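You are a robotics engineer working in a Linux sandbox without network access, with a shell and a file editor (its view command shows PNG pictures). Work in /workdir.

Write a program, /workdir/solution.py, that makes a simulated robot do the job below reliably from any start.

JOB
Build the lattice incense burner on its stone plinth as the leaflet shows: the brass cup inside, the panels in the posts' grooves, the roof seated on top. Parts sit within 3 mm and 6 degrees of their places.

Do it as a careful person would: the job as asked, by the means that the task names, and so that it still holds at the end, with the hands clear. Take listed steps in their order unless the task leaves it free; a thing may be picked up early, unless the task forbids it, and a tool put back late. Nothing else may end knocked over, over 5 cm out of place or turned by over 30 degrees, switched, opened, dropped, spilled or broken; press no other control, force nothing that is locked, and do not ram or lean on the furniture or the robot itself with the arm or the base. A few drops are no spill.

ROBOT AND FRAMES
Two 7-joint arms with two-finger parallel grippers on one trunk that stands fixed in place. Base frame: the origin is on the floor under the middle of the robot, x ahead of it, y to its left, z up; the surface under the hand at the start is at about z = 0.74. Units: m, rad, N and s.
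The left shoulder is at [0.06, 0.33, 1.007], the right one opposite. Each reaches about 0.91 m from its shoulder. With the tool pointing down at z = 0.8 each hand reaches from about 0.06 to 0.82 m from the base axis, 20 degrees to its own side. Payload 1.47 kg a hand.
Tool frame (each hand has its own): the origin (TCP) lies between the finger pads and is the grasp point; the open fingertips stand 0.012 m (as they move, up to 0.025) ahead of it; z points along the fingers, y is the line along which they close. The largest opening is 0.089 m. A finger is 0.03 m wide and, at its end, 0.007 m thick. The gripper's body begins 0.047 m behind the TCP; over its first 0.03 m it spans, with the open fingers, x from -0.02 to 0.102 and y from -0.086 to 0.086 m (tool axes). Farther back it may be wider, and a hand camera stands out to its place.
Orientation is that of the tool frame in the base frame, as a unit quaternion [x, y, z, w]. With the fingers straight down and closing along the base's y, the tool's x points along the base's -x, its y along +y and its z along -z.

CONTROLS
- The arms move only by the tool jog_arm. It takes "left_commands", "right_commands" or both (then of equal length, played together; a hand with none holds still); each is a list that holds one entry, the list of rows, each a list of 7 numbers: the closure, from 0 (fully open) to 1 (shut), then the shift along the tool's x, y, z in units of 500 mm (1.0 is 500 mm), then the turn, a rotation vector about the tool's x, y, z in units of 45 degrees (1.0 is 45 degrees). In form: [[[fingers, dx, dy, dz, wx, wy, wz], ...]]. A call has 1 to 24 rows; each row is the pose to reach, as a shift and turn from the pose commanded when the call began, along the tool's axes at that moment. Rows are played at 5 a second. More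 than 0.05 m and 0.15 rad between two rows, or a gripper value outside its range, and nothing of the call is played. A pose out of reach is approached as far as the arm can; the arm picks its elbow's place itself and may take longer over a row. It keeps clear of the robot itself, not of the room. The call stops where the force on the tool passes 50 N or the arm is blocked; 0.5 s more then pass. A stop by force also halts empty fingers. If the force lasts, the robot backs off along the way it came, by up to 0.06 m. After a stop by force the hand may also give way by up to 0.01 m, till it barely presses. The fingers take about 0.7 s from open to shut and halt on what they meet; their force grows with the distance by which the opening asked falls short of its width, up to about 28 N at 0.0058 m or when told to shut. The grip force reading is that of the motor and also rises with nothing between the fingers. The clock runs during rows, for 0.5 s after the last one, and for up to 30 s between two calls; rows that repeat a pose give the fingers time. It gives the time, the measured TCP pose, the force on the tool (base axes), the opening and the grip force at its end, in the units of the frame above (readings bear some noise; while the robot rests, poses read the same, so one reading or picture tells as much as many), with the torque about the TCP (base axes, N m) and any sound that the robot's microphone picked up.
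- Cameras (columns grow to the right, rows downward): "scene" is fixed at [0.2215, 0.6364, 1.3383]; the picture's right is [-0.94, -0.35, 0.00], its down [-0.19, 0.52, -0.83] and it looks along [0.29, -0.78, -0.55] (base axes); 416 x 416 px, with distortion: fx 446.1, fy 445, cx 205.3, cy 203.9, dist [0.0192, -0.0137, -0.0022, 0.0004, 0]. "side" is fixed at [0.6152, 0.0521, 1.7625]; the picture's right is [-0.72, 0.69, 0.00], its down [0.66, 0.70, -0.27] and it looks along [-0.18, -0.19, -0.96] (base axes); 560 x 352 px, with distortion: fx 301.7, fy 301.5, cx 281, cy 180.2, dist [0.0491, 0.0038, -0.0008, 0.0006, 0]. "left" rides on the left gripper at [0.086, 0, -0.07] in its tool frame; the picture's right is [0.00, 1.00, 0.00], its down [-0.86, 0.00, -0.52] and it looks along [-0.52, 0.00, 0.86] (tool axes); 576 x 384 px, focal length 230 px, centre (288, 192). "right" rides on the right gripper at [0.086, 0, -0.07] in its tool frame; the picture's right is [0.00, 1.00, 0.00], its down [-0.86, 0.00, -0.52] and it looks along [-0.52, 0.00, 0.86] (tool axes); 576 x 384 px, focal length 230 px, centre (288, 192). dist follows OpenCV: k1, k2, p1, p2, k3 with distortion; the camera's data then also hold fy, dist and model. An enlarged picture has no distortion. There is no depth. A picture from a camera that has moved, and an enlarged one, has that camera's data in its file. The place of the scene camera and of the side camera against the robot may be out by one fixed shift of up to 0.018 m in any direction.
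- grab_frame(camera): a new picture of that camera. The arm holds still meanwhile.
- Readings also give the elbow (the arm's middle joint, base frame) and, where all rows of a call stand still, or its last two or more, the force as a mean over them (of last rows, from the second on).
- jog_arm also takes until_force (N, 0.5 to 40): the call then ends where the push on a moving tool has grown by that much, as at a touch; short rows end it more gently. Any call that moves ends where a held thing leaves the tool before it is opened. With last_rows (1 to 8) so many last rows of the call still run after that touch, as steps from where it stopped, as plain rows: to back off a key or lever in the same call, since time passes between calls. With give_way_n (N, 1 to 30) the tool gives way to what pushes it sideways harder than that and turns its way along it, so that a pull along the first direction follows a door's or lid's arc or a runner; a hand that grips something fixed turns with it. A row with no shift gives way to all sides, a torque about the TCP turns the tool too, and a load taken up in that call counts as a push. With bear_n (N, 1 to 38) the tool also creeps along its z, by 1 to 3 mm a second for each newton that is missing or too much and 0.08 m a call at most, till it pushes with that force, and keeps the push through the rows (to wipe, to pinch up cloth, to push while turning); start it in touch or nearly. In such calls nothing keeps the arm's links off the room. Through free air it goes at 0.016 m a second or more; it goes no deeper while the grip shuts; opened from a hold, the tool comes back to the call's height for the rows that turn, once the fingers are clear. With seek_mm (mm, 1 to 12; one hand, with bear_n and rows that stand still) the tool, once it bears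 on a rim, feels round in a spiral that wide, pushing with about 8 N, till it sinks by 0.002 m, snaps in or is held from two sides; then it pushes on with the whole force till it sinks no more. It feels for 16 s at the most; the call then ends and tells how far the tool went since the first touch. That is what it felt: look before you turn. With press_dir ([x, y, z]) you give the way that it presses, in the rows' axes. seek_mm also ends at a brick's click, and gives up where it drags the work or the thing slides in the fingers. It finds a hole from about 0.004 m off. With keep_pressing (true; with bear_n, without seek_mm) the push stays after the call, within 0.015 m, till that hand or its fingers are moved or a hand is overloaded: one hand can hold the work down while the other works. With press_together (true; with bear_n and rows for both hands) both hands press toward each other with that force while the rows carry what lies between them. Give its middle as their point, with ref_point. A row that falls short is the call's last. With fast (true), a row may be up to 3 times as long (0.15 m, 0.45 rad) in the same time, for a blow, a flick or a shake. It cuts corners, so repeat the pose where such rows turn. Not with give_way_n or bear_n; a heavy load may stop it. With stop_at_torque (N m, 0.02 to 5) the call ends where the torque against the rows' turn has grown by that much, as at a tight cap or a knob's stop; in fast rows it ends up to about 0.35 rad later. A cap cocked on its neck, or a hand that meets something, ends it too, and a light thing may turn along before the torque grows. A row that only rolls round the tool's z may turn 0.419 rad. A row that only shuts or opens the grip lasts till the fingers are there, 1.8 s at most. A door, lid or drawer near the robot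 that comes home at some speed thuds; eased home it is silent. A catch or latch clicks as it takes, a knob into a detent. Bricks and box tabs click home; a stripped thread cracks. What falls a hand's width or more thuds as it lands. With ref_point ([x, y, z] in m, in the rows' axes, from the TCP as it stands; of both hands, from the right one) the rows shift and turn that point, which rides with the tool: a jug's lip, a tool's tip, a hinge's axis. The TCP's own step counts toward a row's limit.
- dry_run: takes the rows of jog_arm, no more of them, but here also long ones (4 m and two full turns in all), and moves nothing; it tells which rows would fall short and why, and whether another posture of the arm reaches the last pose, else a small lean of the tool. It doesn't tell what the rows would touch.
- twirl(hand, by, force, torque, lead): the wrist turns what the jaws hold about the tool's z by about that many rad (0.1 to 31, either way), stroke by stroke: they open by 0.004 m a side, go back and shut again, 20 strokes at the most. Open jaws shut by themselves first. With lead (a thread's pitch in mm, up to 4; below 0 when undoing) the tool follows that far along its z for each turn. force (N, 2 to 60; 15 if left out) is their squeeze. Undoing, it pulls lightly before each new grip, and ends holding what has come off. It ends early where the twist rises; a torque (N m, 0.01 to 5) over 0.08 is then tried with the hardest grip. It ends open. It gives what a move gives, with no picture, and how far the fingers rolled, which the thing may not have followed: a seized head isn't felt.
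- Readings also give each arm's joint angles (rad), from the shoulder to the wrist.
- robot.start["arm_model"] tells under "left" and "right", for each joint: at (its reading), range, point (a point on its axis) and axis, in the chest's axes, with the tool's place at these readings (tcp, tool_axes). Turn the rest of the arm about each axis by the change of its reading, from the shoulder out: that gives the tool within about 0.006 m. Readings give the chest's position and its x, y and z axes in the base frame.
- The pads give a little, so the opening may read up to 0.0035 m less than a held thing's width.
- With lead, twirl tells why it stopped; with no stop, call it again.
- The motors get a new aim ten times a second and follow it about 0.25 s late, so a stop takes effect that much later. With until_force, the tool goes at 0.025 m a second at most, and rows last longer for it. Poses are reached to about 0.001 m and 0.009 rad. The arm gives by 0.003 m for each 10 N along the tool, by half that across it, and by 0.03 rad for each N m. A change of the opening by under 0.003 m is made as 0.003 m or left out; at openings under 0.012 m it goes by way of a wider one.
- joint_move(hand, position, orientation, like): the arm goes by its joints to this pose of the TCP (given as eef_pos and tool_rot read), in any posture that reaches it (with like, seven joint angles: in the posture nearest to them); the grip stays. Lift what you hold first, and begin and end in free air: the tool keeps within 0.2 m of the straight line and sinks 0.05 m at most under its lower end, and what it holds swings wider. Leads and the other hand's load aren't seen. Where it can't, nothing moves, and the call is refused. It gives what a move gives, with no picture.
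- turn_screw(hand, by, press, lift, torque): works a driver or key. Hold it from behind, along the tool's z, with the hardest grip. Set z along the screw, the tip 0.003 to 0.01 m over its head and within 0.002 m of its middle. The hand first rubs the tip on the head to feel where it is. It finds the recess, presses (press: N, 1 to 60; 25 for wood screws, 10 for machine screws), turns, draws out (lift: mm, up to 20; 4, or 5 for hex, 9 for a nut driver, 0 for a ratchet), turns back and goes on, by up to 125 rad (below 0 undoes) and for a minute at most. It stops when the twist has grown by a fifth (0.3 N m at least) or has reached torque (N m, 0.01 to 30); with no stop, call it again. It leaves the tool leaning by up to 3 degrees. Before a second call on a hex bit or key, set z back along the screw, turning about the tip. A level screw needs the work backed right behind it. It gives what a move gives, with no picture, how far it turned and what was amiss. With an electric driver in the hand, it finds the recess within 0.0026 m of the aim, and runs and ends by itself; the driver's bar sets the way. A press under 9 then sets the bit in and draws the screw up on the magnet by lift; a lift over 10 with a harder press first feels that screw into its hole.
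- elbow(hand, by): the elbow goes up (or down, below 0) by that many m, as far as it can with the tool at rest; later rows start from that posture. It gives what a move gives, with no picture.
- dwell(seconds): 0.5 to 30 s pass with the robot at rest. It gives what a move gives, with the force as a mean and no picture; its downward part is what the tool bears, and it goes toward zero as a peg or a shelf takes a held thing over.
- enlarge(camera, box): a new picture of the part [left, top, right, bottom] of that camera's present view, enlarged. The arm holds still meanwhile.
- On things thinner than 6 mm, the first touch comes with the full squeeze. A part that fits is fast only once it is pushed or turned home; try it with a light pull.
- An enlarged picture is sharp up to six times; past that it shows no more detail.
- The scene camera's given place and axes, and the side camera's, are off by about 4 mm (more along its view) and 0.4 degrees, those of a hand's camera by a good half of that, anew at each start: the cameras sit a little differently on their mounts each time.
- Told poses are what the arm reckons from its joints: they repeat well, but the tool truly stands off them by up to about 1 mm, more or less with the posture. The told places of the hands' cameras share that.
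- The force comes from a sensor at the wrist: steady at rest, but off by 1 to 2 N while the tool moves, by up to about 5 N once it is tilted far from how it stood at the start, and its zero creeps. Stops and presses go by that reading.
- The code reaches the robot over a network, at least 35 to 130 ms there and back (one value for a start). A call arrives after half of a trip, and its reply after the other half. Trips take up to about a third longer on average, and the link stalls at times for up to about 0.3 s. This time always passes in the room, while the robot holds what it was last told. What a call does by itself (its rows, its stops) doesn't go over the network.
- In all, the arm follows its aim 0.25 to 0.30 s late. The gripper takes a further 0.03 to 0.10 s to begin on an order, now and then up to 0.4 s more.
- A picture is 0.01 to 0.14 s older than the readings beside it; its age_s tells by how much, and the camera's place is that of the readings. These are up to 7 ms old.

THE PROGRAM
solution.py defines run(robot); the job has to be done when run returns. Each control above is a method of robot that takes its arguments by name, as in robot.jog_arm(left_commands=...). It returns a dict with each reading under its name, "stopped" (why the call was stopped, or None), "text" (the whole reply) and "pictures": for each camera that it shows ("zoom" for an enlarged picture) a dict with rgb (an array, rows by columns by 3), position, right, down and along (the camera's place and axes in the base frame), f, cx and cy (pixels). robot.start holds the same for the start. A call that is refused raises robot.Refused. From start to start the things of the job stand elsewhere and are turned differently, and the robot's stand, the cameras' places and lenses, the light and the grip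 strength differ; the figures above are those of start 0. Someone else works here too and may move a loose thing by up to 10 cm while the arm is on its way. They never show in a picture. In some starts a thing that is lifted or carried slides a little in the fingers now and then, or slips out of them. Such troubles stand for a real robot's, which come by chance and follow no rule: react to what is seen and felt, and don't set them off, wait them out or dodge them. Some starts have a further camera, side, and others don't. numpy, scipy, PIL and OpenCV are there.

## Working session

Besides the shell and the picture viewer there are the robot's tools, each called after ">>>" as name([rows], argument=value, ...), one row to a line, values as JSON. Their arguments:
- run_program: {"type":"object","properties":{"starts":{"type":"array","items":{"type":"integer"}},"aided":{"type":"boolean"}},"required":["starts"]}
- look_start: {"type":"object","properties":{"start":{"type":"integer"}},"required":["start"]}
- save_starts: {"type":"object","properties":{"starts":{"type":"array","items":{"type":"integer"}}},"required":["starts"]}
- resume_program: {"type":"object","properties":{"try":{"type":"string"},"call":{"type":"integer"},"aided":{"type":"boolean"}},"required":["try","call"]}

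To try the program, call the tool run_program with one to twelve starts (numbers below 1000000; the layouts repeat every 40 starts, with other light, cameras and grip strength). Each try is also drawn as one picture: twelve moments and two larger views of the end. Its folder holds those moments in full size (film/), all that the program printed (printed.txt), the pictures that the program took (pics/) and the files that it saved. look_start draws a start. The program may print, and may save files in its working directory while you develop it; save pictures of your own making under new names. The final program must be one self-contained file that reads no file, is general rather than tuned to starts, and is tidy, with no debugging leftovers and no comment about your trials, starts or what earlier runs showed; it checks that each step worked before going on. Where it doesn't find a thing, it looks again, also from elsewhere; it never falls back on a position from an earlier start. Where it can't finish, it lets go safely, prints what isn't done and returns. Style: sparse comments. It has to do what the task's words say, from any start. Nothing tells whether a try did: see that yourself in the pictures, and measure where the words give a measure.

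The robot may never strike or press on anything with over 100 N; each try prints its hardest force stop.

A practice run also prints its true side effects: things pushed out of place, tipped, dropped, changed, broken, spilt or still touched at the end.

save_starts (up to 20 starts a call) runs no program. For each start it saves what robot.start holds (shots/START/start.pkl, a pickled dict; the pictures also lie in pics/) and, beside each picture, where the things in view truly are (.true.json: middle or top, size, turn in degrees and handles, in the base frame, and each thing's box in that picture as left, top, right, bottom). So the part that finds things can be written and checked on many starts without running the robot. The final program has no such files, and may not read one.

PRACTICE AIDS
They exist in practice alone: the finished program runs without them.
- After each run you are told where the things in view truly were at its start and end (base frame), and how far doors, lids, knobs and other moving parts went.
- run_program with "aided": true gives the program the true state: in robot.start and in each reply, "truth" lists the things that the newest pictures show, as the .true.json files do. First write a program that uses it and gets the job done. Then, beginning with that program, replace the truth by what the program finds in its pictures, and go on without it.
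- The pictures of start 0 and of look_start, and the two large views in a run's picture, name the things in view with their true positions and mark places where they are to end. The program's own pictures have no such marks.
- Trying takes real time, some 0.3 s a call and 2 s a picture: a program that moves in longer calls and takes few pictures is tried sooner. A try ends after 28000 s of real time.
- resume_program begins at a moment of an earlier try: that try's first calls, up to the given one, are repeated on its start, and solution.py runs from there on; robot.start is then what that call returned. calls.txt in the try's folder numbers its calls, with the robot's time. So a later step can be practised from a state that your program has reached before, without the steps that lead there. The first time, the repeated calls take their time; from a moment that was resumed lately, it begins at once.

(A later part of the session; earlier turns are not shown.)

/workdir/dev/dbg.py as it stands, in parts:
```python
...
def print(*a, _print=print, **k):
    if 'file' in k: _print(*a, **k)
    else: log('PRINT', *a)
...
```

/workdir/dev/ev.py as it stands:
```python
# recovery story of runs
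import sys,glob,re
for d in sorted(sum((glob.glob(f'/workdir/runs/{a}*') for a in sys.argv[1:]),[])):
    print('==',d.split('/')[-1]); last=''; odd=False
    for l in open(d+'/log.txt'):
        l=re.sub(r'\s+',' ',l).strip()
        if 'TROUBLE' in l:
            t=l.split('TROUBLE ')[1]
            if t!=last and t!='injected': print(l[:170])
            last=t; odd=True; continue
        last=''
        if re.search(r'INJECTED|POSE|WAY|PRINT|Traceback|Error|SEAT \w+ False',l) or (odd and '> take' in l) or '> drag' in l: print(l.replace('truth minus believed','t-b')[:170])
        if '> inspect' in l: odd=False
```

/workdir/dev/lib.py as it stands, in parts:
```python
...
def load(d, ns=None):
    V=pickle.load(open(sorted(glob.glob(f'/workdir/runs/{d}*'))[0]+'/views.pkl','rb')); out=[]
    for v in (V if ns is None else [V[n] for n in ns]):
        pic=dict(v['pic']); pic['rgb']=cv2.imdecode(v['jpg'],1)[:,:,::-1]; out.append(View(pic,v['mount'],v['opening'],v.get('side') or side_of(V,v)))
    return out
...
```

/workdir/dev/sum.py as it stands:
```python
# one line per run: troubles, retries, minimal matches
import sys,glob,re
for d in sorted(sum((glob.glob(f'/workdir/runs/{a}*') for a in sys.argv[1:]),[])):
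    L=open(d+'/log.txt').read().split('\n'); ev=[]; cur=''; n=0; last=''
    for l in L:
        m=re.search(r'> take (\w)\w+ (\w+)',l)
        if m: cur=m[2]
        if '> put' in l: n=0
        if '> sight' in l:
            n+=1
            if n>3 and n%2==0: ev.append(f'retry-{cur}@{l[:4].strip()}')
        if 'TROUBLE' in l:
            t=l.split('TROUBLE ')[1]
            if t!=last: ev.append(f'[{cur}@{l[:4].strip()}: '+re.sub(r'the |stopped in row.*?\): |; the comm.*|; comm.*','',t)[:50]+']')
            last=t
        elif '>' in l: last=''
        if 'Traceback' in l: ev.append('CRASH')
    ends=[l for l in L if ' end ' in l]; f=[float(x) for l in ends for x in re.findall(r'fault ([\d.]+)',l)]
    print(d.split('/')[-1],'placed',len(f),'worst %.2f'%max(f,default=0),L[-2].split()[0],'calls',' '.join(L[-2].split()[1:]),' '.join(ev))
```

```bash
cd /workdir; python dev/sum.py 031; python dev/ev.py 031; tail -60 runs/031_start59/log.txt | cut -c1-220
```

```text
031_start58 placed 10 worst 0.58 757 calls cpu 141 [cup@71: injected] [post@158: injected] retry-post@374 [panel@478: injected] [roof@675: injected]
031_start59 placed 9 worst 0.25 837 calls cpu 259 [cup@71: injected] [post@159: injected] [post@243: left arm fell short] [post@250: left arm fell short] [panel@593: injected] [roof@681: injected] [roof@775: roof was not found again]
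== 031_start58
71 INJECTED DROP cup 0.90 (640.1 111.0 795.4|0.4 0.1)
108 POSE cup [30, 31, 32, 33, 34] (612.4 105.8 768.0|33.3 0.8) q 0.81 filled 0.90 t-b [-0.27 -0.66 0.45] yaw 15 tilt 0 3s
111 > take left cup (612.3 105.7 768.0|34.7 0.0) tilt 0.10 slope -0.00 twist -0.06 stretch 0.497 cost 0.0 -> (640.2 110.9 762.3|30.3 0.0) tilt 0.10
158 INJECTED DROP post 0.32 (678.7 290.1 878.0|-142.1 0.2)
195 POSE post [60, 61, 62, 63, 64] (690.7 329.5 749.7|-60.5 89.7) q 0.75 filled 0.85 t-b [-0.39 -0.03 0.1 ] yaw 59 tilt 90 5s
195 WAY post [0.45 0.11] (690.7 329.5 749.7|-60.5 89.7) t-b [-0.39 -0.03 0.1 ] yaw 59 tilt 90
199 > take left post (690.7 329.5 750.0|-60.5 90.0) tilt 0.00 slope 0.00 twist -0.94 stretch 0.589 cost 0.5 -> (445.7 213.4 750.0|-45.0 90.0) tilt 0.00
231 POSE post [68, 69, 70, 71, 72] (446.6 212.1 749.4|-41.9 89.5) q 0.72 filled 0.94 t-b [-0.55 -0.37 0.16] yaw 90 tilt 90 5s
231 WAY post [0.5 0.14] (446.6 212.1 749.4|-41.9 89.5) t-b [-0.55 -0.37 0.16] yaw 90 tilt 90
232 > take left post (446.6 212.1 750.0|-41.9 90.0) tilt -0.47 slope 0.00 twist 0.26 stretch 0.503 cost 0.5 -> (586.7 -6.6 740.0|-30.0 0.0) tilt 1.10
264 POSE post [75, 76, 77, 78, 79] (587.1 -8.8 740.2|-29.6 0.1) q 0.80 filled 0.89 t-b [-1.09 0.86 -0.18] yaw -30 tilt 0 5s
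264 WAY post [0.71 0.19] (587.1 -8.8 740.2|-29.6 0.1) t-b [-1.09 0.86 -0.18] yaw -30 tilt 0
271 > take left post (587.1 -8.9 740.0|-29.6 0.0) tilt 0.10 slope 0.00 twist -1.52 stretch 0.554 cost 0.0 -> (682.4 69.3 750.4|90.3 0.0) tilt 0.10
478 INJECTED DROP panel 0.91 (641.4 68.5 880.2|-179.5 0.1)
514 POSE panel [176, 177, 178, 179, 180] (662.0 -4.9 742.4|48.0 90.0) q 0.84 filled 0.88 t-b [-0.84 0.68 -0.38] yaw 48 tilt 90 5s
514 WAY panel [0.83 0.15 0.26 0.6 ] (662.0 -4.9 742.4|-132.0 90.0) t-b [-0.84 0.68 -0.38] yaw 48 tilt 90
519 > take right panel (662.0 -4.9 742.5|-132.0 90.0) tilt 0.00 slope -0.00 twist 1.99 stretch 0.630 cost 2.2 -> (532.6 24.2 742.5|120.0 90.0) tilt 0.00
551 POSE panel [184, 185, 186, 187, 188] (460.9 -16.6 742.6|-59.1 90.0) q 0.80 filled 0.87 t-b [-0.54 -0.65 -0.54] yaw -59 tilt 90 5s
551 WAY panel [0.85 0.15 0.25 0.61] (532.2 25.9 742.5|120.9 90.0) t-b [-0.54 -0.65 -0.54] yaw -59 tilt 90
552 > take left panel (532.2 25.9 742.5|120.9 90.0) tilt 0.87 slope 0.00 twist 1.24 stretch 0.435 cost 2.2 -> (639.9 153.0 767.7|-179.8 0.0) tilt -0.70
675 INJECTED DROP roof 0.15 (578.3 267.3 884.1|4.8 0.2)
712 POSE roof [245, 246, 247, 248, 249] (550.5 327.5 739.2|-174.3 0.3) q 0.75 filled 0.89 t-b [ 0.67 -0.54 0.28] yaw -85 tilt 0 5s
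715 > take left roof (550.3 327.5 740.0|-174.3 0.0) tilt 0.10 slope 0.00 twist 0.10 stretch 0.391 cost 0.0 -> (640.4 111.0 845.8|-179.8 0.0) tilt 0.10
== 031_start59
71 INJECTED DROP cup 0.59 (691.4 61.1 795.5|29.9 0.3)
108 POSE cup [30, 31, 32, 33, 34] (639.7 7.0 766.0|36.0 0.5) q 0.87 filled 0.84 t-b [-0.61 -1.01 2.5 ] yaw -54 tilt 0 3s
111 > take left cup (639.6 7.0 766.0|-24.1 0.0) tilt 0.10 slope -0.00 twist 0.09 stretch 0.564 cost 0.0 -> (691.0 60.9 761.8|-29.9 0.0) tilt 0.10
159 INJECTED DROP post 0.67 (733.0 102.5 795.6|-179.9 0.2)
196 POSE post [60, 61, 62, 63, 64] (720.9 154.0 748.1|96.8 89.9) q 0.75 filled 0.91 t-b [-0.95 -0.91 1.81] yaw 177 tilt 90 5s
196 WAY post [0.2 0.12] (727.0 255.8 748.3|176.6 90.1) t-b [-0.95 -0.91 1.81] yaw 177 tilt 90
199 > take left post (727.0 255.8 750.0|176.6 90.0) tilt -0.00 slope 0.00 twist -1.40 stretch 0.603 cost 0.5 -> (481.6 423.8 750.0|-90.0 90.0) tilt 0.00
230 POSE post [68, 69, 70, 71, 72] (482.1 423.8 748.2|-90.1 89.7) q 0.72 filled 0.93 t-b [-1.06 -0.74 1.56] yaw -90 tilt 90 5s
230 WAY post [0.44 0.18] (584.1 423.7 748.7|37.5 90.3) t-b [-1.06 -0.74 1.56] yaw -90 tilt 90
231 > take left post (584.1 423.7 750.0|37.5 90.0) tilt 0.87 slope -0.00 twist -0.21 stretch 0.260 cost 0.5 -> (532.6 343.8 740.0|150.0 0.0) tilt -0.70
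243 ! TROUBLE the left arm fell short
250 ! TROUBLE the left arm fell short
286 POSE post [81, 82, 83, 84, 85] (450.1 397.6 748.6|-116.7 89.8) q 0.75 filled 0.98 t-b [-0.61 -0.71 1.26] yaw -132 tilt 90 5s
286 WAY post [0.43 0.18] (541.2 351.8 748.9|-12.3 90.2) t-b [-0.61 -0.71 1.26] yaw -132 tilt 90
290 > take left post (541.2 351.8 750.0|-12.3 90.0) tilt 0.87 slope -0.00 twist -0.60 stretch 0.237 cost 0.5 -> (552.6 423.8 740.0|150.0 0.0) tilt -0.70
321 POSE post [89, 90, 91, 92, 93] (554.3 424.3 738.7|147.4 0.5) q 0.80 filled 0.89 t-b [-0.1 -0.89 1.26] yaw 150 tilt 0 5s
321 WAY post [0.54 0.04] (554.3 424.3 738.7|147.4 0.5) t-b [-0.1 -0.89 1.26] yaw 150 tilt 0
322 > take left post (554.1 423.9 740.0|147.4 0.0) tilt 0.17 slope -0.00 twist 0.81 stretch 0.404 cost 0.0 -> (732.7 18.6 749.7|90.1 0.0) tilt 0.17
593 INJECTED DROP panel 0.93 (688.9 102.2 884.0|179.9 0.3)
630 POSE panel [214, 215, 216, 217, 218] (692.1 72.1 785.5|166.1 21.8) q 0.83 filled 0.44 t-b [-1.05 -1.32 1.96] yaw -14 tilt 22 4s
630 WAY panel [0.58 0.36 0.32 0.31] (692.1 72.1 785.5|166.1 21.8) t-b [-1.05 -1.32 1.96] yaw -14 tilt 22
633 > take left panel (692.1 72.1 785.5|166.1 21.8) tilt 0.15 slope 0.37 twist 0.09 stretch 0.565 cost 0.0 -> (691.3 102.9 767.6|179.8 0.0) tilt 0.10
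681 INJECTED DROP roof 0.94 (690.8 61.0 884.0|-0.2 0.1)
718 POSE roof [244, 245, 246, 247, 248] (670.4 70.2 875.7|175.0 160.4) q 0.25 filled 0.71 t-b [ 1.2 24.67 31.08] yaw -180 tilt 7 18s
737 POSE roof [249, 250, 251, 252, 253] (686.3 74.9 854.1|-169.7 73.8) q 0.09 filled 0.76 t-b [-29.2 34.76 16.68] yaw -180 tilt 7 18s
756 POSE roof [254, 255, 256, 257, 258] (672.5 41.4 849.3|82.0 107.2) q 0.19 filled 0.80 t-b [-1.83 15.4 38.42] yaw -180 tilt 7 18s
775 POSE roof [259, 260, 261, 262, 263] (698.0 56.8 747.1|0.8 36.2) q 0.48 filled -0.30 t-b [-10.63 34.07 108.11] yaw -180 tilt 7 15s
775 ! TROUBLE the roof was not found again
810 POSE roof [270, 271, 272, 273, 274] (687.9 74.6 856.9|-160.0 89.7) q 0.12 filled 0.75 t-b [-27.15 38.06 21.96] yaw -180 tilt 7 17s
829 POSE roof [275, 276, 277, 278, 279] (673.0 68.2 862.4|90.6 174.9) q 0.46 filled 0.72 t-b [-4.15 18.29 45.94] yaw -180 tilt 7 17s
831 PRINT Not finished: a roof could not be gripped where it lies. Not in place: roof.
 719   DRY left hand would fall short: row 12, 13, 14, 15, 16 (row 12: joint 7 at its end (1 is at the shoulder); short by 0.001 m and 1.501 rad; another posture of the arm reaches the last pose)
 719   > park [ 0.3  0.2 -0.1  1.6  0.1  1.3  2.1] [-0.6 -0.1 -0.1  1.9  0.2  1.1 -0.7]
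 722    JOINT_MOVE left [-0.91 -0.09  0.22  1.89  0.23  1.11 -0.77]
 724   move left {} to (608.3 73.5 1045.8|-149.8 174.3) err [-0.6  -1.01  2.46] 8 mrad open 88.7  
 737   POSE roof [249, 250, 251, 252, 253] (686.3 74.9 854.1|-169.7 73.8) q 0.09 filled 0.76 truth minus believed [-29.2   34.76  16.68] yaw -180 tilt 7 18s
 737  > examine [0.1 0.4 0.1 1.3 0.1 1.4 2.2] [-0.6 -0.1 -0.1  1.9  0.2  1.1 -0.7]
 738   DRY left hand would fall short: row 12, 13, 14, 15, 16, 17 (row 12: joint 7 at its end (1 is at the shoulder); short by 0.004 m and 1.745 rad; another posture of the arm reaches the last pose)
 738   > park [0.1 0.4 0.1 1.3 0.1 1.4 2.2] [-0.6 -0.1 -0.1  1.9  0.2  1.1 -0.7]
 741    JOINT_MOVE left [-0.84 -0.09  0.15  1.9   0.23  1.11 -0.76]
 743   move left {} to (591.8 16.2 1069.8|-155.4 174.3) err [-1.5   1.2   1.56] 1 mrad open 88.7  
 756   POSE roof [254, 255, 256, 257, 258] (672.5 41.4 849.3|82.0 107.2) q 0.19 filled 0.80 truth minus believed [-1.83 15.4  38.42] yaw -180 tilt 7 18s
 756  > examine [0.2 0.5 0.1 1.1 0.  1.5 2.2] [-0.6 -0.1 -0.1  1.9  0.2  1.1 -0.7]
 757   DRY left hand would fall short: row 12, 13, 14, 15, 16 (row 12: joint 7 at its end (1 is at the shoulder); short by 0.003 m and 1.309 rad; another posture of the arm reaches the last pose)
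 757   > park [0.2 0.5 0.1 1.1 0.  1.5 2.2] [-0.6 -0.1 -0.1  1.9  0.2  1.1 -0.7]
 760    JOINT_MOVE left [-0.87 -0.09  0.18  1.89  0.23  1.11 -0.77]
 775   POSE roof [259, 260, 261, 262, 263] (698.0 56.8 747.1|0.8 36.2) q 0.48 filled -0.30 truth minus believed [-10.63  34.07 108.11] yaw -180 tilt 7 15s
 775  ! TROUBLE the roof was not found again
 775 > let_go [-0.4 -0.1  0.4  2.1  0.1  1.   2. ] [-0.6 -0.1 -0.1  1.9  0.2  1.1 -0.7]
 775 > seek [-0.4 -0.1  0.4  2.1  0.1  1.   2. ] [-0.6 -0.1 -0.1  1.9  0.2  1.1 -0.7]
 775  > park [-0.4 -0.1  0.4  2.1  0.1  1.   2. ] [-0.6 -0.1 -0.1  1.9  0.2  1.1 -0.7]
 778   JOINT_MOVE left [-0.89 -0.09  0.2   1.89  0.22  1.11 -0.76]
 778  > park [-0.9 -0.1  0.2  1.9  0.2  1.1 -0.8] [-0.6 -0.1 -0.1  1.9  0.2  1.1 -0.7]
 781   JOINT_MOVE right [-0.84 -0.09  0.15  1.89  0.22  1.11 -0.77]
 794  fit follow ? pic [264, 265, 266, 267, 268, 269] q 0.23 (691.4 61.1 739.8|-0.4 0.0) d [ 0.28  0.18  0.   -0.    0.   -7.43]
 794  best_of ? q 0.23 (691.5 60.9 740.0|44.4 0.0) [264, 265, 266, 267, 268, 269]
 794  fit follow ? pic [264, 265, 266, 267, 268, 269] q 0.87 (761.9 334.2 740.0|93.6 0.0) d [-0.58 -0.38  0.   -0.    0.    0.04]
 794  best_of ? q 0.87 (761.9 334.2 740.0|45.0 0.0) [264, 265, 266, 267, 268, 269]
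 794  fit follow ? pic [264, 265, 266, 267, 268, 269] q 0.88 (671.1 -146.1 740.0|90.9 0.0) d [ 1.24  0.14  0.   -0.   -0.   -2.59]
 794  best_of ? q 0.88 (671.1 -146.0 740.0|44.9 0.0) [264, 265, 266, 267, 268, 269]
 794  SPOT [676.63 129.81 851.  ] truth minus believed [ -5.63 -44.81  28.  ] yaw -180 tilt 7
 794  SPOT [670.63  57.81 869.  ] truth minus believed [ 0.37 27.19 10.  ] yaw -180 tilt 7
 794  SPOT [628.63  75.81 803.  ] truth minus believed [42.37  9.19 76.  ] yaw -180 tilt 7
 794  > examine [-0.9 -0.1  0.2  1.9  0.2  1.1 -0.8] [-1.  -0.4  1.5  1.9  0.2  0.9  0.5]
 810   POSE roof [270, 271, 272, 273, 274] (687.9 74.6 856.9|-160.0 89.7) q 0.12 filled 0.75 truth minus believed [-27.15  38.06  21.96] yaw -180 tilt 7 17s
 810  > examine [0.1 0.3 0.1 1.4 0.  1.4 2.1] [-0.8 -0.1  0.1  1.9  0.2  1.1 -0.8]
 811   DRY left hand would fall short: row 12, 13, 14, 15, 16, 17 (row 12: joint 7 at its end (1 is at the shoulder); short by 0.004 m and 1.693 rad; another posture of the arm reaches the last pose)
 811   > park [0.1 0.3 0.1 1.4 0.  1.4 2.1] [-0.8 -0.1  0.1  1.9  0.2  1.1 -0.8]
 814    JOINT_MOVE left [-0.91 -0.09  0.23  1.89  0.23  1.11 -0.77]
 816   move left {} to (579.5 16.9 1063.8|-155.8 174.3) err [ 0.5  -0.16  2.66] 7 mrad open 88.7  
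 829   POSE roof [275, 276, 277, 278, 279] (673.0 68.2 862.4|90.6 174.9) q 0.46 filled 0.72 truth minus believed [-4.15 18.29 45.94] yaw -180 tilt 7 17s
 829  > measure_plinth [0.2 0.4 0.1 1.2 0.  1.4 2.2] [-0.8 -0.1  0.1  1.9  0.2  1.1 -0.8]
 831   fit measure_plinth ? pic [280] q 0.68 (690.4 61.7 744.3|-0.0 0.0) d [-0.76 -0.72  4.47  0.   -0.   -0.67]
 831 > install [-0.   0.3  0.5  1.8 -0.2  0.6  0.1] [-0.8 -0.1  0.1  1.9  0.2  1.1 -0.8]
 831 > move_aside [-0.   0.3  0.5  1.8 -0.2  0.6  0.1] [-0.8 -0.1  0.1  1.9  0.2  1.1 -0.8]
 831 PRINT Not finished: a roof could not be gripped where it lies. Not in place: roof.
 831 > park [-0.   0.3  0.5  1.8 -0.2  0.6  0.1] [-0.8 -0.1  0.1  1.9  0.2  1.1 -0.8]
 834  JOINT_MOVE left [-0.83 -0.09  0.15  1.89  0.22  1.11 -0.77]
 834 > park [-0.8 -0.1  0.1  1.9  0.2  1.1 -0.8] [-0.8 -0.1  0.1  1.9  0.2  1.1 -0.8]
 837  JOINT_MOVE right [-0.81 -0.09  0.12  1.89  0.22  1.11 -0.76]
 837 end cup (690.7 61.8 766.4|-0.0 0.1) fault 0.12 tries 2
 837 end roof (673.0 68.2 862.4|90.6 174.9) False tries 2
 837 end post (732.3 19.7 754.2|90.7 0.2) fault 0.13 tries 5
 837 end post (648.4 103.8 754.2|-89.7 0.3) fault 0.09 tries 1
 837 end post (648.6 19.7 753.8|0.4 0.3) fault 0.15 tries 1
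 837 end post (732.5 103.7 754.8|179.8 0.4) fault 0.19 tries 1
 837 end panel (690.4 20.3 772.0|-0.1 0.3) fault 0.24 tries 1
 837 end panel (648.2 61.7 772.0|-89.5 0.2) fault 0.15 tries 1
 837 end panel (732.1 61.7 772.8|89.6 0.5) fault 0.25 tries 1
 837 end panel (690.4 104.1 772.7|179.7 0.3) fault 0.22 tries 2
 837 cpu 259
```

View /workdir/runs/031_start59/film.png

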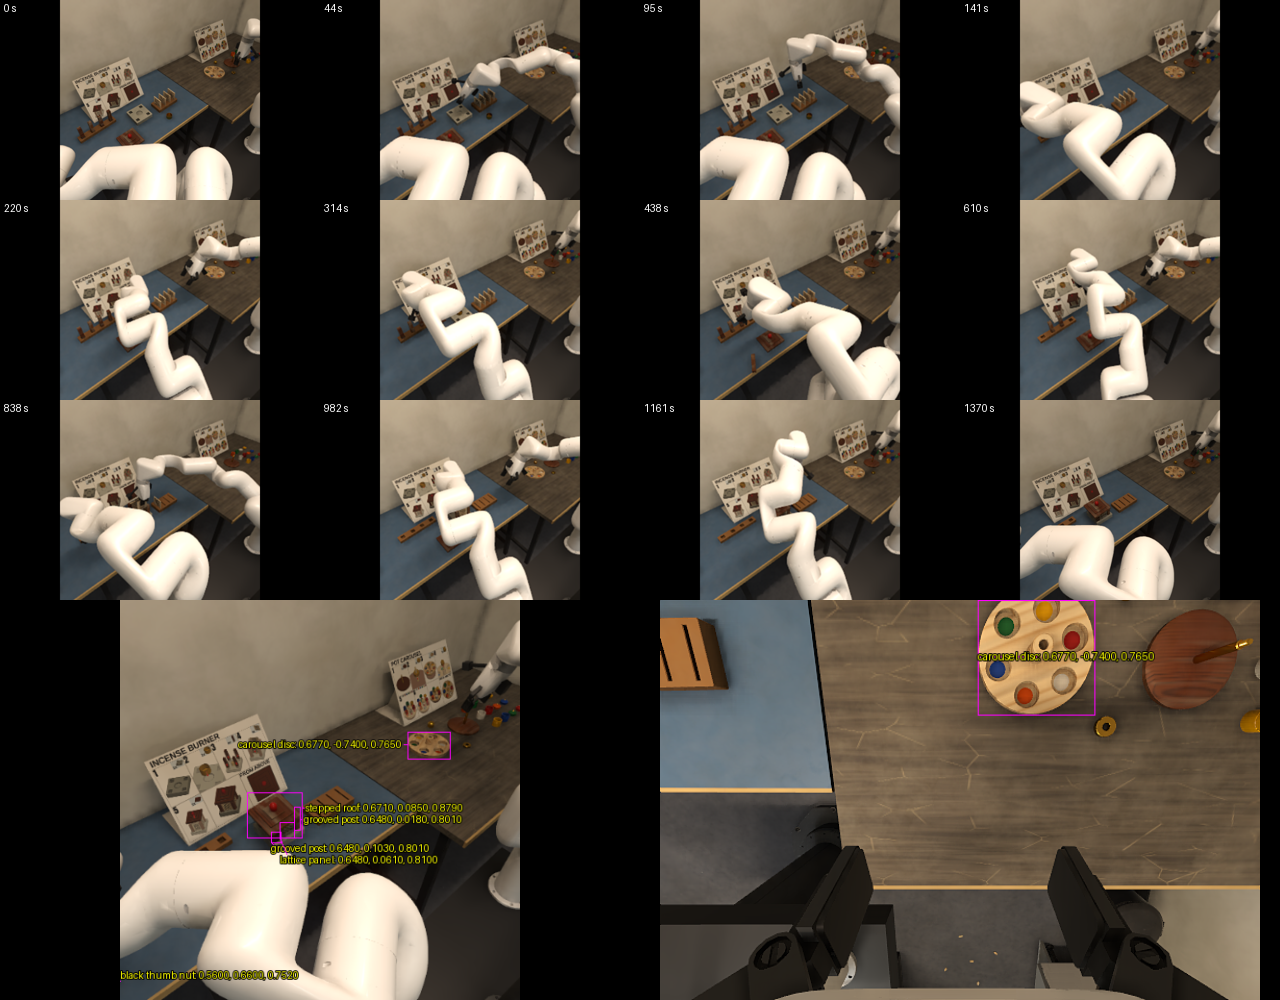

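```bash
cd /workdir; cat dev/show.py; cat dev/lib.py; cat dev/k6.py; cat dev/k7.py; python dev/show.py 031_start59 3 0.75 244 245 246 247 248 275
```

```text
# show.py run cols scale n... : pictures of a run with the fitted edges (n<0 or 'n-' : no marks)
exec(open('/workdir/dev/lib.py').read())
V=pickle.load(open(glob.glob(f'/workdir/runs/{sys.argv[1]}*')[0]+'/views.pkl','rb')); ims=[]
for a in sys.argv[4:]:
    v=V[int(a.rstrip('-'))]; img=cv2.imdecode(v['jpg'],1)
    if not a.endswith('-'):
        for m in v['marks']:
            for u in m: cv2.circle(img,tuple(np.round(u*16).astype(int)),10,(0,255,0),-1,cv2.LINE_AA,4)
    cv2.putText(img,a,(4,16),0,.6,(0,255,255),2); ims.append(img)
montage(ims,int(sys.argv[2]),scale=float(sys.argv[3]))
import glob, pickle, time, sys, json
exec(''.join(open(f).read() for f in sorted(glob.glob('/workdir/src/*.py'))))
np.set_printoptions(precision=3, suppress=True, linewidth=220)
def overlay(view, shape, T, solids=Shape(), zoom=1, img=None, col=(0,255,0)):
    if img is None: img = cv2.resize(np.clip(view.image,0,255).astype(np.uint8)[:,:,::-1], None, fx=zoom, fy=zoom, interpolation=cv2.INTER_CUBIC).copy()
    for v, P, _ in visible([view], shape, T, solids):
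        for u in (view.project(apply(T, P)) + .5) * zoom - .5: cv2.circle(img, tuple(np.round(u*16).astype(int)), 12, col, -1, cv2.LINE_AA, 4)
    return img
def montage(ims, cols, out='/tmp/m.png', scale=1):
    ims = [cv2.resize(i, (int(576*scale), int(384*scale)), interpolation=cv2.INTER_AREA) for i in ims]
    while len(ims) % cols: ims.append(0*ims[0])
    cv2.imwrite(out, np.vstack([np.hstack(ims[i:i+cols]) for i in range(0, len(ims), cols)]))
import re
def load(d, ns=None):
    V=pickle.load(open(sorted(glob.glob(f'/workdir/runs/{d}*'))[0]+'/views.pkl','rb')); out=[]
    for v in (V if ns is None else [V[n] for n in ns]):
        pic=dict(v['pic']); pic['rgb']=cv2.imdecode(v['jpg'],1)[:,:,::-1]; out.append(View(pic,v['mount'],v['opening'],v.get('side') or side_of(V,v)))
    return out
def surveyed(d):
    P=[[float(x) for x in re.search(r'\((\S+) (\S+) (\S+)\|(\S+)',l).groups()] for l in open(sorted(glob.glob(f'/workdir/runs/{d}*'))[0]+'/log.txt') if 'best_of' in l][:5]
    return [upright(np.array(p[:3])*MM,np.radians(p[3])) for p in P]
SHAPES={'table':TABLETOP,'plinth':PLINTH,'post holder':POST_HOLDER,'panel holder':PANEL_HOLDER,'leaflet':LEAFLET,**{k.name:k.shape for k in KINDS}}
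KIND={k.name:k for k in KINDS}
class Fake: pass
def case(d,k):
    """builder with the state of the k-th search of a run"""
    dd=sorted(glob.glob(f'/workdir/runs/{d}*'))[0]; c=pickle.load(open(dd+'/cases.pkl','rb'))[k]
    r=Fake(); r.start=pickle.load(open('/workdir/shots/%d/start.pkl'%(int(dd.split('start')[1])%40),'rb')); B=Builder(r)
    B.things=[Thing(n,SHAPES[n],T,KIND.get(n)) for n,T in c['things']]; B.plinth=B.things[0]
    part=Thing(c['name'],SHAPES[c['name']],c['guess'],KIND[c['name']]); B.things.append(part); B.parts=[t for t in B.things if t.kind]
    B.area=c['area']; B.at_first=load(d,eval(re.search(r'best_of PLINTH.*(\[.*\])',open(dd+'/log.txt').read())[1])),[Thing(n,SHAPES[n],T,KIND.get(n)) for n,T in c['first']]
    return B,part,c

def side_of(V,v):
    if not (v['mount']==np.eye(4)).all():
        first=[]
        for w in V:
            if not (w['mount']==np.eye(4)).all() and not any((w['mount']==f).all() for f in first): first.append(w['mount'])
        return 'right' if (v['mount']==first[0]).all() else 'left'
    return 'left' if v['n']<3 else 'right'
# share of random flat poses that the planner can pick up
exec(open('/workdir/dev/lib.py').read())
from multiprocessing import Pool
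sys.path.insert(0,'dev'); from layouts import layout
def make(s,kind,rng):
    r=Fake(); r.start=pickle.load(open(f'shots/{s}/start.pkl','rb')); B=Builder(r)
    C,posts,panels,c,ro=layout(s); B.plinth=Thing('plinth',PLINTH,upright((*C,.74))); B.things=[B.plinth]
    for k,L in zip(KINDS,([c],posts,panels,[ro])):
        new=[Thing(k.name,k.shape,upright((*t['centre'][:2],t['foot_top_z'][0]),np.radians(t['yaw'])),k) for t in L]; B.parts+=new
        if len(new)==4:
            P=np.array([t.T[:2,3] for t in new]); d=np.linalg.svd(P-P.mean(0))[2][0]
            B.things.append(Thing('h',POST_HOLDER if k is post else PANEL_HOLDER,upright((*P.mean(0),.74),np.arctan2(d[1],d[0]))))
    B.things+=B.parts; h=B.world().hull()[:,:2]; B.area=h.min(0),h.max(0)
    B.things.append(Thing('leaflet',LEAFLET,upright((C[0]+.14,C[1],.74))))
    n=rng.integers(len(kind.seats))
    for k in KINDS:
        ps=sorted([p for p in B.parts if p.kind is k],key=lambda p:norm(p.T[:2,3]-C))
        for i,(p,seat) in enumerate(zip(ps,k.seats)):
            if k is kind and i==n: return B,p,seat
            p.seat=seat; p.T=B.plinth.T@seat; p.base=B.plinth
def job(i):
    rng=np.random.default_rng(i); kind=KIND[sys.argv[1]]
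    while True:
        s=int(rng.integers(40))
        if len(layout(s)[1])==4==len(layout(s)[2]): break
    B,p,seat=make(s,kind,rng); a,b=p.T[:2,3],B.plinth.T[:2,3]
    rests=kind.rests[0 if kind is panel else 1] if kind is not roof else [grounded(ROOF,pose(turn=(2.478,0,0)))]
    while True:
        xy=a+(b-a)*rng.random()+rng.normal(0,.06,2); p.T=upright((*xy,0),rng.uniform(0,7))@rests[rng.integers(len(rests))]
        if kind is cup: p.T=B.settled(p,p.T)
        if p.placed().gap(B.world(p))>0.0005: break
    res=[]; T0=p.T
    for _ in range(10):
        if next(B.seatings(p,seat),None): res.append('direct'); break
        pl=None
        for j,r in enumerate(kind.rests):
            pl=next(B.asides(p,seat,r),None)
            if pl: res.append('rest%d'%j); break
        else:
            pl=next(B.pushes(p),None); res.append('drag' if pl else 'none')
        if not pl: break
        p.places.append(p.middle()); p.T=pl[1].goal
        if kind is roof and res[-1]=='rest1': p.T=upright((*p.middle()[:2],TABLE),yaw_of(p.T))
    if res[-1]!='direct':
        im=np.full((400,600,3),255,np.uint8); px=lambda P:np.c_[300-(P[:,1]-B.plinth.T[1,3])*600,250-(P[:,0]-B.plinth.T[0,3])*600].astype(int)
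        for sh,col in ((B.world(p),(0,0,0)),(p.shape.at(T0),(0,0,255)),(p.placed(),(255,0,0))):
            for u in px(sh.hull()): cv2.circle(im,tuple(u),1,col,-1)
        cv2.putText(im,'%d x%.2f '%(i,B.plinth.T[0,3])+' '.join(res),(5,390),0,.6,(0,0,0),2); cv2.imwrite('/tmp/f_%s_%d.png'%(kind.name,i),im)
    return ' '.join(res),p.placed().gap(B.world(p)),min(norm(p.middle()-x.shoulder) for x in B.arms)
if __name__=='__main__':
  with Pool(2) as pool: R=pool.map(job,eval(sys.argv[2]),1)
  import collections; print(sys.argv[1],collections.Counter(r[0] for r in R)); print([r[0] for r in R] if len(R)<20 else '',[(round(r[1]*1e3),round(r[2]*1e3)) for r in R if 'none' in r[0]])
# what the planner can do with a stored case, as it was and with the like parts out of the way
exec(open('/workdir/dev/lib.py').read())
B,part,c=case(sys.argv[1],int(sys.argv[2])); part.T=B.settled(part,c.get('up',c['spots'][-1]['found'][0])); kind=part.kind
def options(seat):
    t0=time.time(); out=['direct %s'%bool(next(B.seatings(part,seat),None))]
    for j,r in enumerate(kind.rests): out.append('rest%d %s'%(j,bool(next(B.asides(part,seat,r),None))))
    pl=next(B.pushes(part),None); out.append('push %s'%(pl and (pl[1].goal-part.T)[:3,3])); print(*out,'%.0fs'%(time.time()-t0))
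free=[s for s in kind.seats if not any(p.kind is kind and p is not part and norm(p.middle()-apply(B.plinth.T@s,kind.middle))<.01 for p in B.parts)]
loose=[p for p in B.parts if p.kind is kind and p is not part and not any(norm(p.middle()-apply(B.plinth.T@s,kind.middle))<.01 for s in kind.seats)]
options(free[0])
for p in loose: p.T=B.plinth.T@free.pop(); options(free[0])
```

View /tmp/m.png

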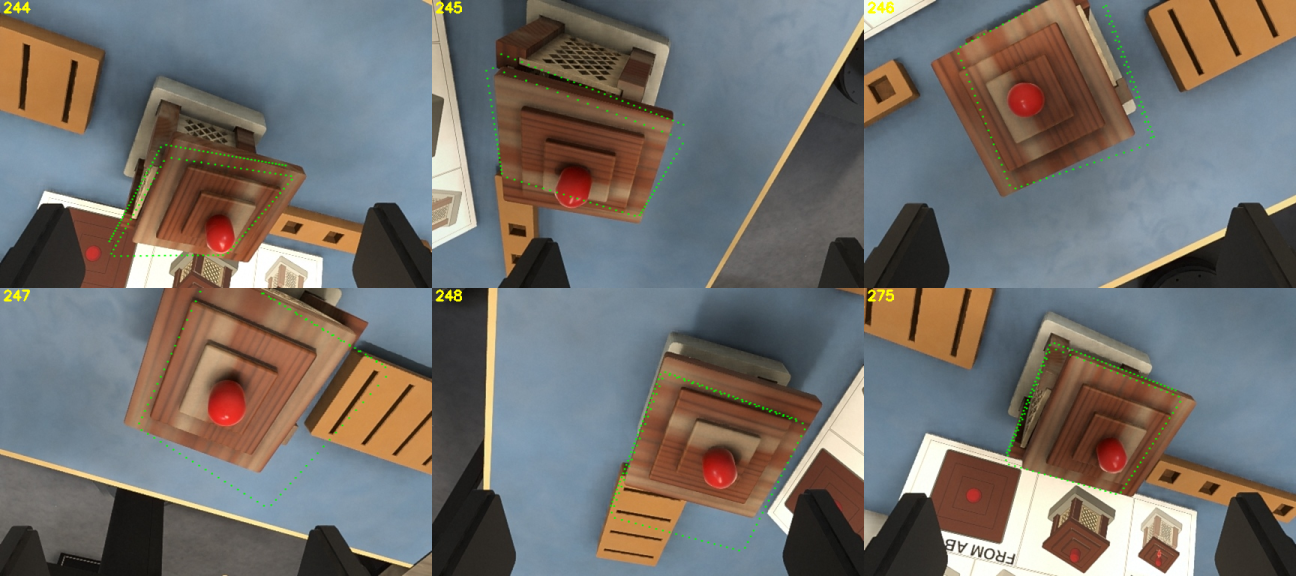

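```bash
cd /workdir; cat dev/k4.py; ls runs | awk -F_ '{print $1}' | uniq -c | tr '\n' ' '; python - <<'E'
import glob,pickle,collections
C=collections.Counter()
for f in sorted(glob.glob('/workdir/runs/*/cases.pkl')):
    try: cs=pickle.load(open(f,'rb'))
    except Exception as e: print(f,e); continue
    for c in cs:
        for s in c['spots']:
            C[c['name'],bool(s.get('truth'))]+=1
print(C)
E
grep -h "POSE roof" runs/*/log.txt | cut -c1-170 | head -70
```

```text
# re-run the finder on stored cases
exec(open('/workdir/dev/lib.py').read())
from multiprocessing import Pool
def job(a):
    d,k=a; B,part,c=case(d,k); sp=c['spots'][0]; V=load(d,sp['views'])
    s=sp['spot']
    T,q,f=find_pose(V,part.shape,B.colours.clue(V,[B.table,*B.known(part)],part.name,-0.3),sp['spot'],B.world(part),part.T)
    m=apply(T,part.kind.middle); t=min([t for t in sp['truth'] if part.name in t['name'] and 'holder' not in t['name']] or [dict(centre=np.nan,tilt=0)],key=lambda t:norm(t['centre']-m))
    return '%s %d %s spot err %.0f q %.2f f %.2f err %s lean %.0f true %d'%(d,k,part.name,norm(s-t['centre'])*1e3,q,f,np.round((m-t['centre'])*1e3,1),np.degrees(lean_of(T)),t['tilt'])
jobs=[]
for dd in sorted(sum((glob.glob(f'/workdir/runs/{a}*') for a in sys.argv[1:]),[])):
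    seen=[]
    for k,c in enumerate(pickle.load(open(dd+'/cases.pkl','rb'))):
        if c['spots'] and (c['name']=='roof' or not any(norm(c['spots'][0]['spot']-x)<.02 for x in seen)): jobs.append((dd.split('/')[-1],k)); seen.append(c['spots'][0]['spot'])
with Pool(2) as p: print('\n'.join(p.map(job,jobs)))
      1 003       1 004       1 005       1 006       1 007       1 008      12 009       1 010       1 011       1 012       1 013       1 014       3 015       2 016       1 017       1 018       2 019      12 020       1 021       4 022       6 023       8 024       6 025       6 026       8 027       6 028       3 029       3 030       2 031 Counter({('post', True): 195, ('panel', True): 152, ('cup', True): 51, ('roof', True): 42})
 663  POSE roof [226, 227, 228, 229] (518.9 153.9 796.9|-2.2 135.1) q 0.33 filled 0.87 truth minus believed [  1.47   2.79 -10.99] yaw 176 tilt 142 2s
 678  POSE roof [230, 231, 232, 233, 234] (523.6 154.1 788.2|176.0 142.0) q 0.78 filled 0.88 truth minus believed [-0.73  1.22  0.01] yaw 176 tilt 142 3s
 714  POSE roof [242, 243, 244, 245] (523.9 154.5 788.5|175.8 141.8) q 0.84 filled 0.87 truth minus believed [-1.04  0.89 -0.31] yaw 176 tilt 142 2s
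 750  POSE roof [253, 254, 255, 256] (523.9 154.3 788.2|175.9 141.8) q 0.84 filled 0.87 truth minus believed [-1.03  1.09 -0.01] yaw 176 tilt 142 2s
 784  POSE roof [264, 265, 266] (523.7 154.6 787.7|85.8 142.4) q 0.84 filled 0.93 truth minus believed [-0.65  0.76  0.66] yaw 176 tilt 142 2s
 820  POSE roof [274, 275, 276, 277] (523.8 154.4 788.3|-94.2 141.8) q 0.83 filled 0.86 truth minus believed [-1.03  0.91 -0.14] yaw 176 tilt 142 2s
 854  POSE roof [285, 286, 287] (523.8 154.5 787.4|85.8 142.5) q 0.84 filled 0.92 truth minus believed [-0.74  0.83  1.01] yaw 176 tilt 142 2s
 576  POSE roof [212, 213, 214, 215] (473.9 183.2 788.0|177.5 141.8) q 0.85 filled 0.83 truth minus believed [-0.2   0.07  0.17] yaw 87 tilt 142 2s
 612  POSE roof [223, 224, 225, 226] (474.1 183.1 787.9|177.5 141.8) q 0.85 filled 0.83 truth minus believed [-0.38  0.09  0.24] yaw 87 tilt 142 2s
 648  POSE roof [234, 235, 236, 237] (473.9 183.0 787.9|177.4 141.8) q 0.86 filled 0.83 truth minus believed [-0.09  0.23  0.32] yaw 87 tilt 142 2s
 684  POSE roof [245, 246, 247, 248] (474.0 183.0 788.1|177.4 142.0) q 0.85 filled 0.83 truth minus believed [-0.18  0.19  0.12] yaw 87 tilt 142 2s
 720  POSE roof [256, 257, 258, 259] (473.9 183.1 787.9|177.5 141.8) q 0.86 filled 0.83 truth minus believed [-0.15  0.13  0.32] yaw 87 tilt 142 2s
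 756  POSE roof [267, 268, 269, 270] (474.1 183.1 788.1|177.4 141.7) q 0.87 filled 0.84 truth minus believed [-0.22  0.16  0.05] yaw 87 tilt 142 2s
 657   POSE roof [231, 232, 233, 234, 235] (584.1 261.4 749.9|101.7 10.0) q 0.77 filled 0.86 truth minus believed [ 1.01 -0.58  1.09] yaw -78 tilt 10 3s
 746   POSE roof [252, 253, 254, 255, 256] (596.9 285.0 742.9|-178.9 12.4) q 0.29 filled 0.83 truth minus believed [ 3.33 -6.39 -2.7 ] yaw -172 tilt 0 2s
 755   POSE roof [257, 258] (597.0 278.2 762.8|26.8 108.5) q 0.19 filled 0.91 truth minus believed [-16.82  26.54  15.61] yaw -172 tilt 0 1s
 766   POSE roof [259, 260, 261] (607.2 261.3 804.5|-41.2 108.2) q 0.18 filled 0.95 truth minus believed [ 11.93   3.24 -26.27] yaw -172 tilt 0 2s
 781   POSE roof [262, 263, 264, 265, 266] (599.2 306.4 783.0|8.1 130.3) q 0.23 filled 0.75 truth minus believed [  5.26 -43.43   5.05] yaw -172 tilt 0 3s
 794   POSE roof [263, 264, 265, 266, 267] (529.7 107.4 787.7|-97.5 141.7) q 0.83 filled 0.92 truth minus believed [-0.25 -0.49  0.41] yaw -8 tilt 142 3s
 829   POSE roof [271, 272, 273, 274] (400.3 -238.5 739.1|59.9 0.2) q 0.79 filled 0.88 truth minus believed [-0.25 -0.47  0.39] yaw -120 tilt 0 2s
 421   POSE roof [172, 173, 174, 175, 176] (577.0 393.1 738.0|146.3 7.6) q 0.40 filled 0.86 truth minus believed [11.17 17.09  1.79] yaw 56 tilt 0 6s
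 430   POSE roof [177, 178] (585.4 407.0 738.2|146.4 0.7) q 0.73 filled 0.77 truth minus believed [ 0.92 -0.06  1.28] yaw 56 tilt 0 3s
1131   POSE roof [344, 345, 346, 347] (504.7 186.3 787.1|37.0 141.8) q 0.82 filled 0.92 truth minus believed [-0.25  0.82  1.09] yaw 127 tilt 142 4s
1165   POSE roof [351, 352, 353, 354] (429.0 -331.7 740.1|-91.4 0.3) q 0.77 filled 0.90 truth minus believed [ 0.12 -0.29 -0.58] yaw -1 tilt 0 4s
1210   POSE roof [363, 364, 365, 366] (428.5 -333.9 739.7|-0.9 0.3) q 0.80 filled 0.90 truth minus believed [-0.41 -1.08 -0.17] yaw -1 tilt 0 4s
1275   POSE roof [386, 387, 388, 389, 390] (585.8 256.4 739.3|-176.2 0.8) q 0.70 filled 0.87 truth minus believed [0.29 1.21 0.2 ] yaw 94 tilt 0 5s
1145   POSE roof [359, 360, 361, 362] (465.8 67.4 753.8|23.5 13.9) q 0.77 filled 0.87 truth minus believed [0.11 0.13 1.55] yaw -157 tilt 14 4s
2009   POSE roof [628, 629, 630, 631] (431.8 224.6 739.1|39.3 0.3) q 0.76 filled 0.89 truth minus believed [ 0.33 -0.53  0.44] yaw -51 tilt 0 4s
1011   POSE roof [306, 307, 308, 309, 310] (594.9 274.8 787.5|-178.5 142.1) q 0.84 filled 0.97 truth minus believed [0.95 0.78 0.75] yaw -88 tilt 142 5s
1035  POSE roof [312, 313, 314, 315, 316] (505.0 277.0 787.4|37.1 141.9) q 0.74 filled 0.91 truth minus believed [0.64 0.8  0.75] yaw -53 tilt 142 5s
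1087   POSE roof [325, 326, 327, 328, 329] (505.8 276.5 787.4|126.2 141.9) q 0.78 filled 0.94 truth minus believed [0.52 0.76 0.85] yaw -54 tilt 142 6s
1127   POSE roof [333, 334, 335, 336, 337] (504.3 91.2 739.0|-89.3 0.2) q 0.75 filled 0.89 truth minus believed [1.66 0.76 0.47] yaw -179 tilt 0 6s
 819   POSE roof [272, 273, 274, 275, 276] (484.6 108.4 738.9|-66.4 0.3) q 0.76 filled 0.87 truth minus believed [ 0.53 -0.33  0.64] yaw -66 tilt 0 6s
 808   POSE roof [265, 266, 267, 268, 269] (581.5 222.0 754.2|96.3 13.8) q 0.75 filled 0.79 truth minus believed [0.41 0.02 1.12] yaw -174 tilt 14 5s
 904   POSE roof [286, 287, 288, 289, 290] (492.3 100.7 738.2|72.4 0.3) q 0.78 filled 0.74 truth minus believed [0.87 1.26 1.28] yaw 163 tilt 0 6s
 712   POSE roof [245, 246, 247, 248, 249] (550.5 327.5 739.2|-174.3 0.3) q 0.75 filled 0.89 truth minus believed [ 0.67 -0.54  0.28] yaw -85 tilt 0 5s
 718   POSE roof [244, 245, 246, 247, 248] (670.4 70.2 875.7|175.0 160.4) q 0.25 filled 0.71 truth minus believed [ 1.2  24.67 31.08] yaw -180 tilt 7 18s
 737   POSE roof [249, 250, 251, 252, 253] (686.3 74.9 854.1|-169.7 73.8) q 0.09 filled 0.76 truth minus believed [-29.2   34.76  16.68] yaw -180 tilt 7 18s
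 756   POSE roof [254, 255, 256, 257, 258] (672.5 41.4 849.3|82.0 107.2) q 0.19 filled 0.80 truth minus believed [-1.83 15.4  38.42] yaw -180 tilt 7 18s
 775   POSE roof [259, 260, 261, 262, 263] (698.0 56.8 747.1|0.8 36.2) q 0.48 filled -0.30 truth minus believed [-10.63  34.07 108.11] yaw -180 tilt 7 15s
 810   POSE roof [270, 271, 272, 273, 274] (687.9 74.6 856.9|-160.0 89.7) q 0.12 filled 0.75 truth minus believed [-27.15  38.06  21.96] yaw -180 tilt 7 17s
 829   POSE roof [275, 276, 277, 278, 279] (673.0 68.2 862.4|90.6 174.9) q 0.46 filled 0.72 truth minus believed [-4.15 18.29 45.94] yaw -180 tilt 7 17s
```

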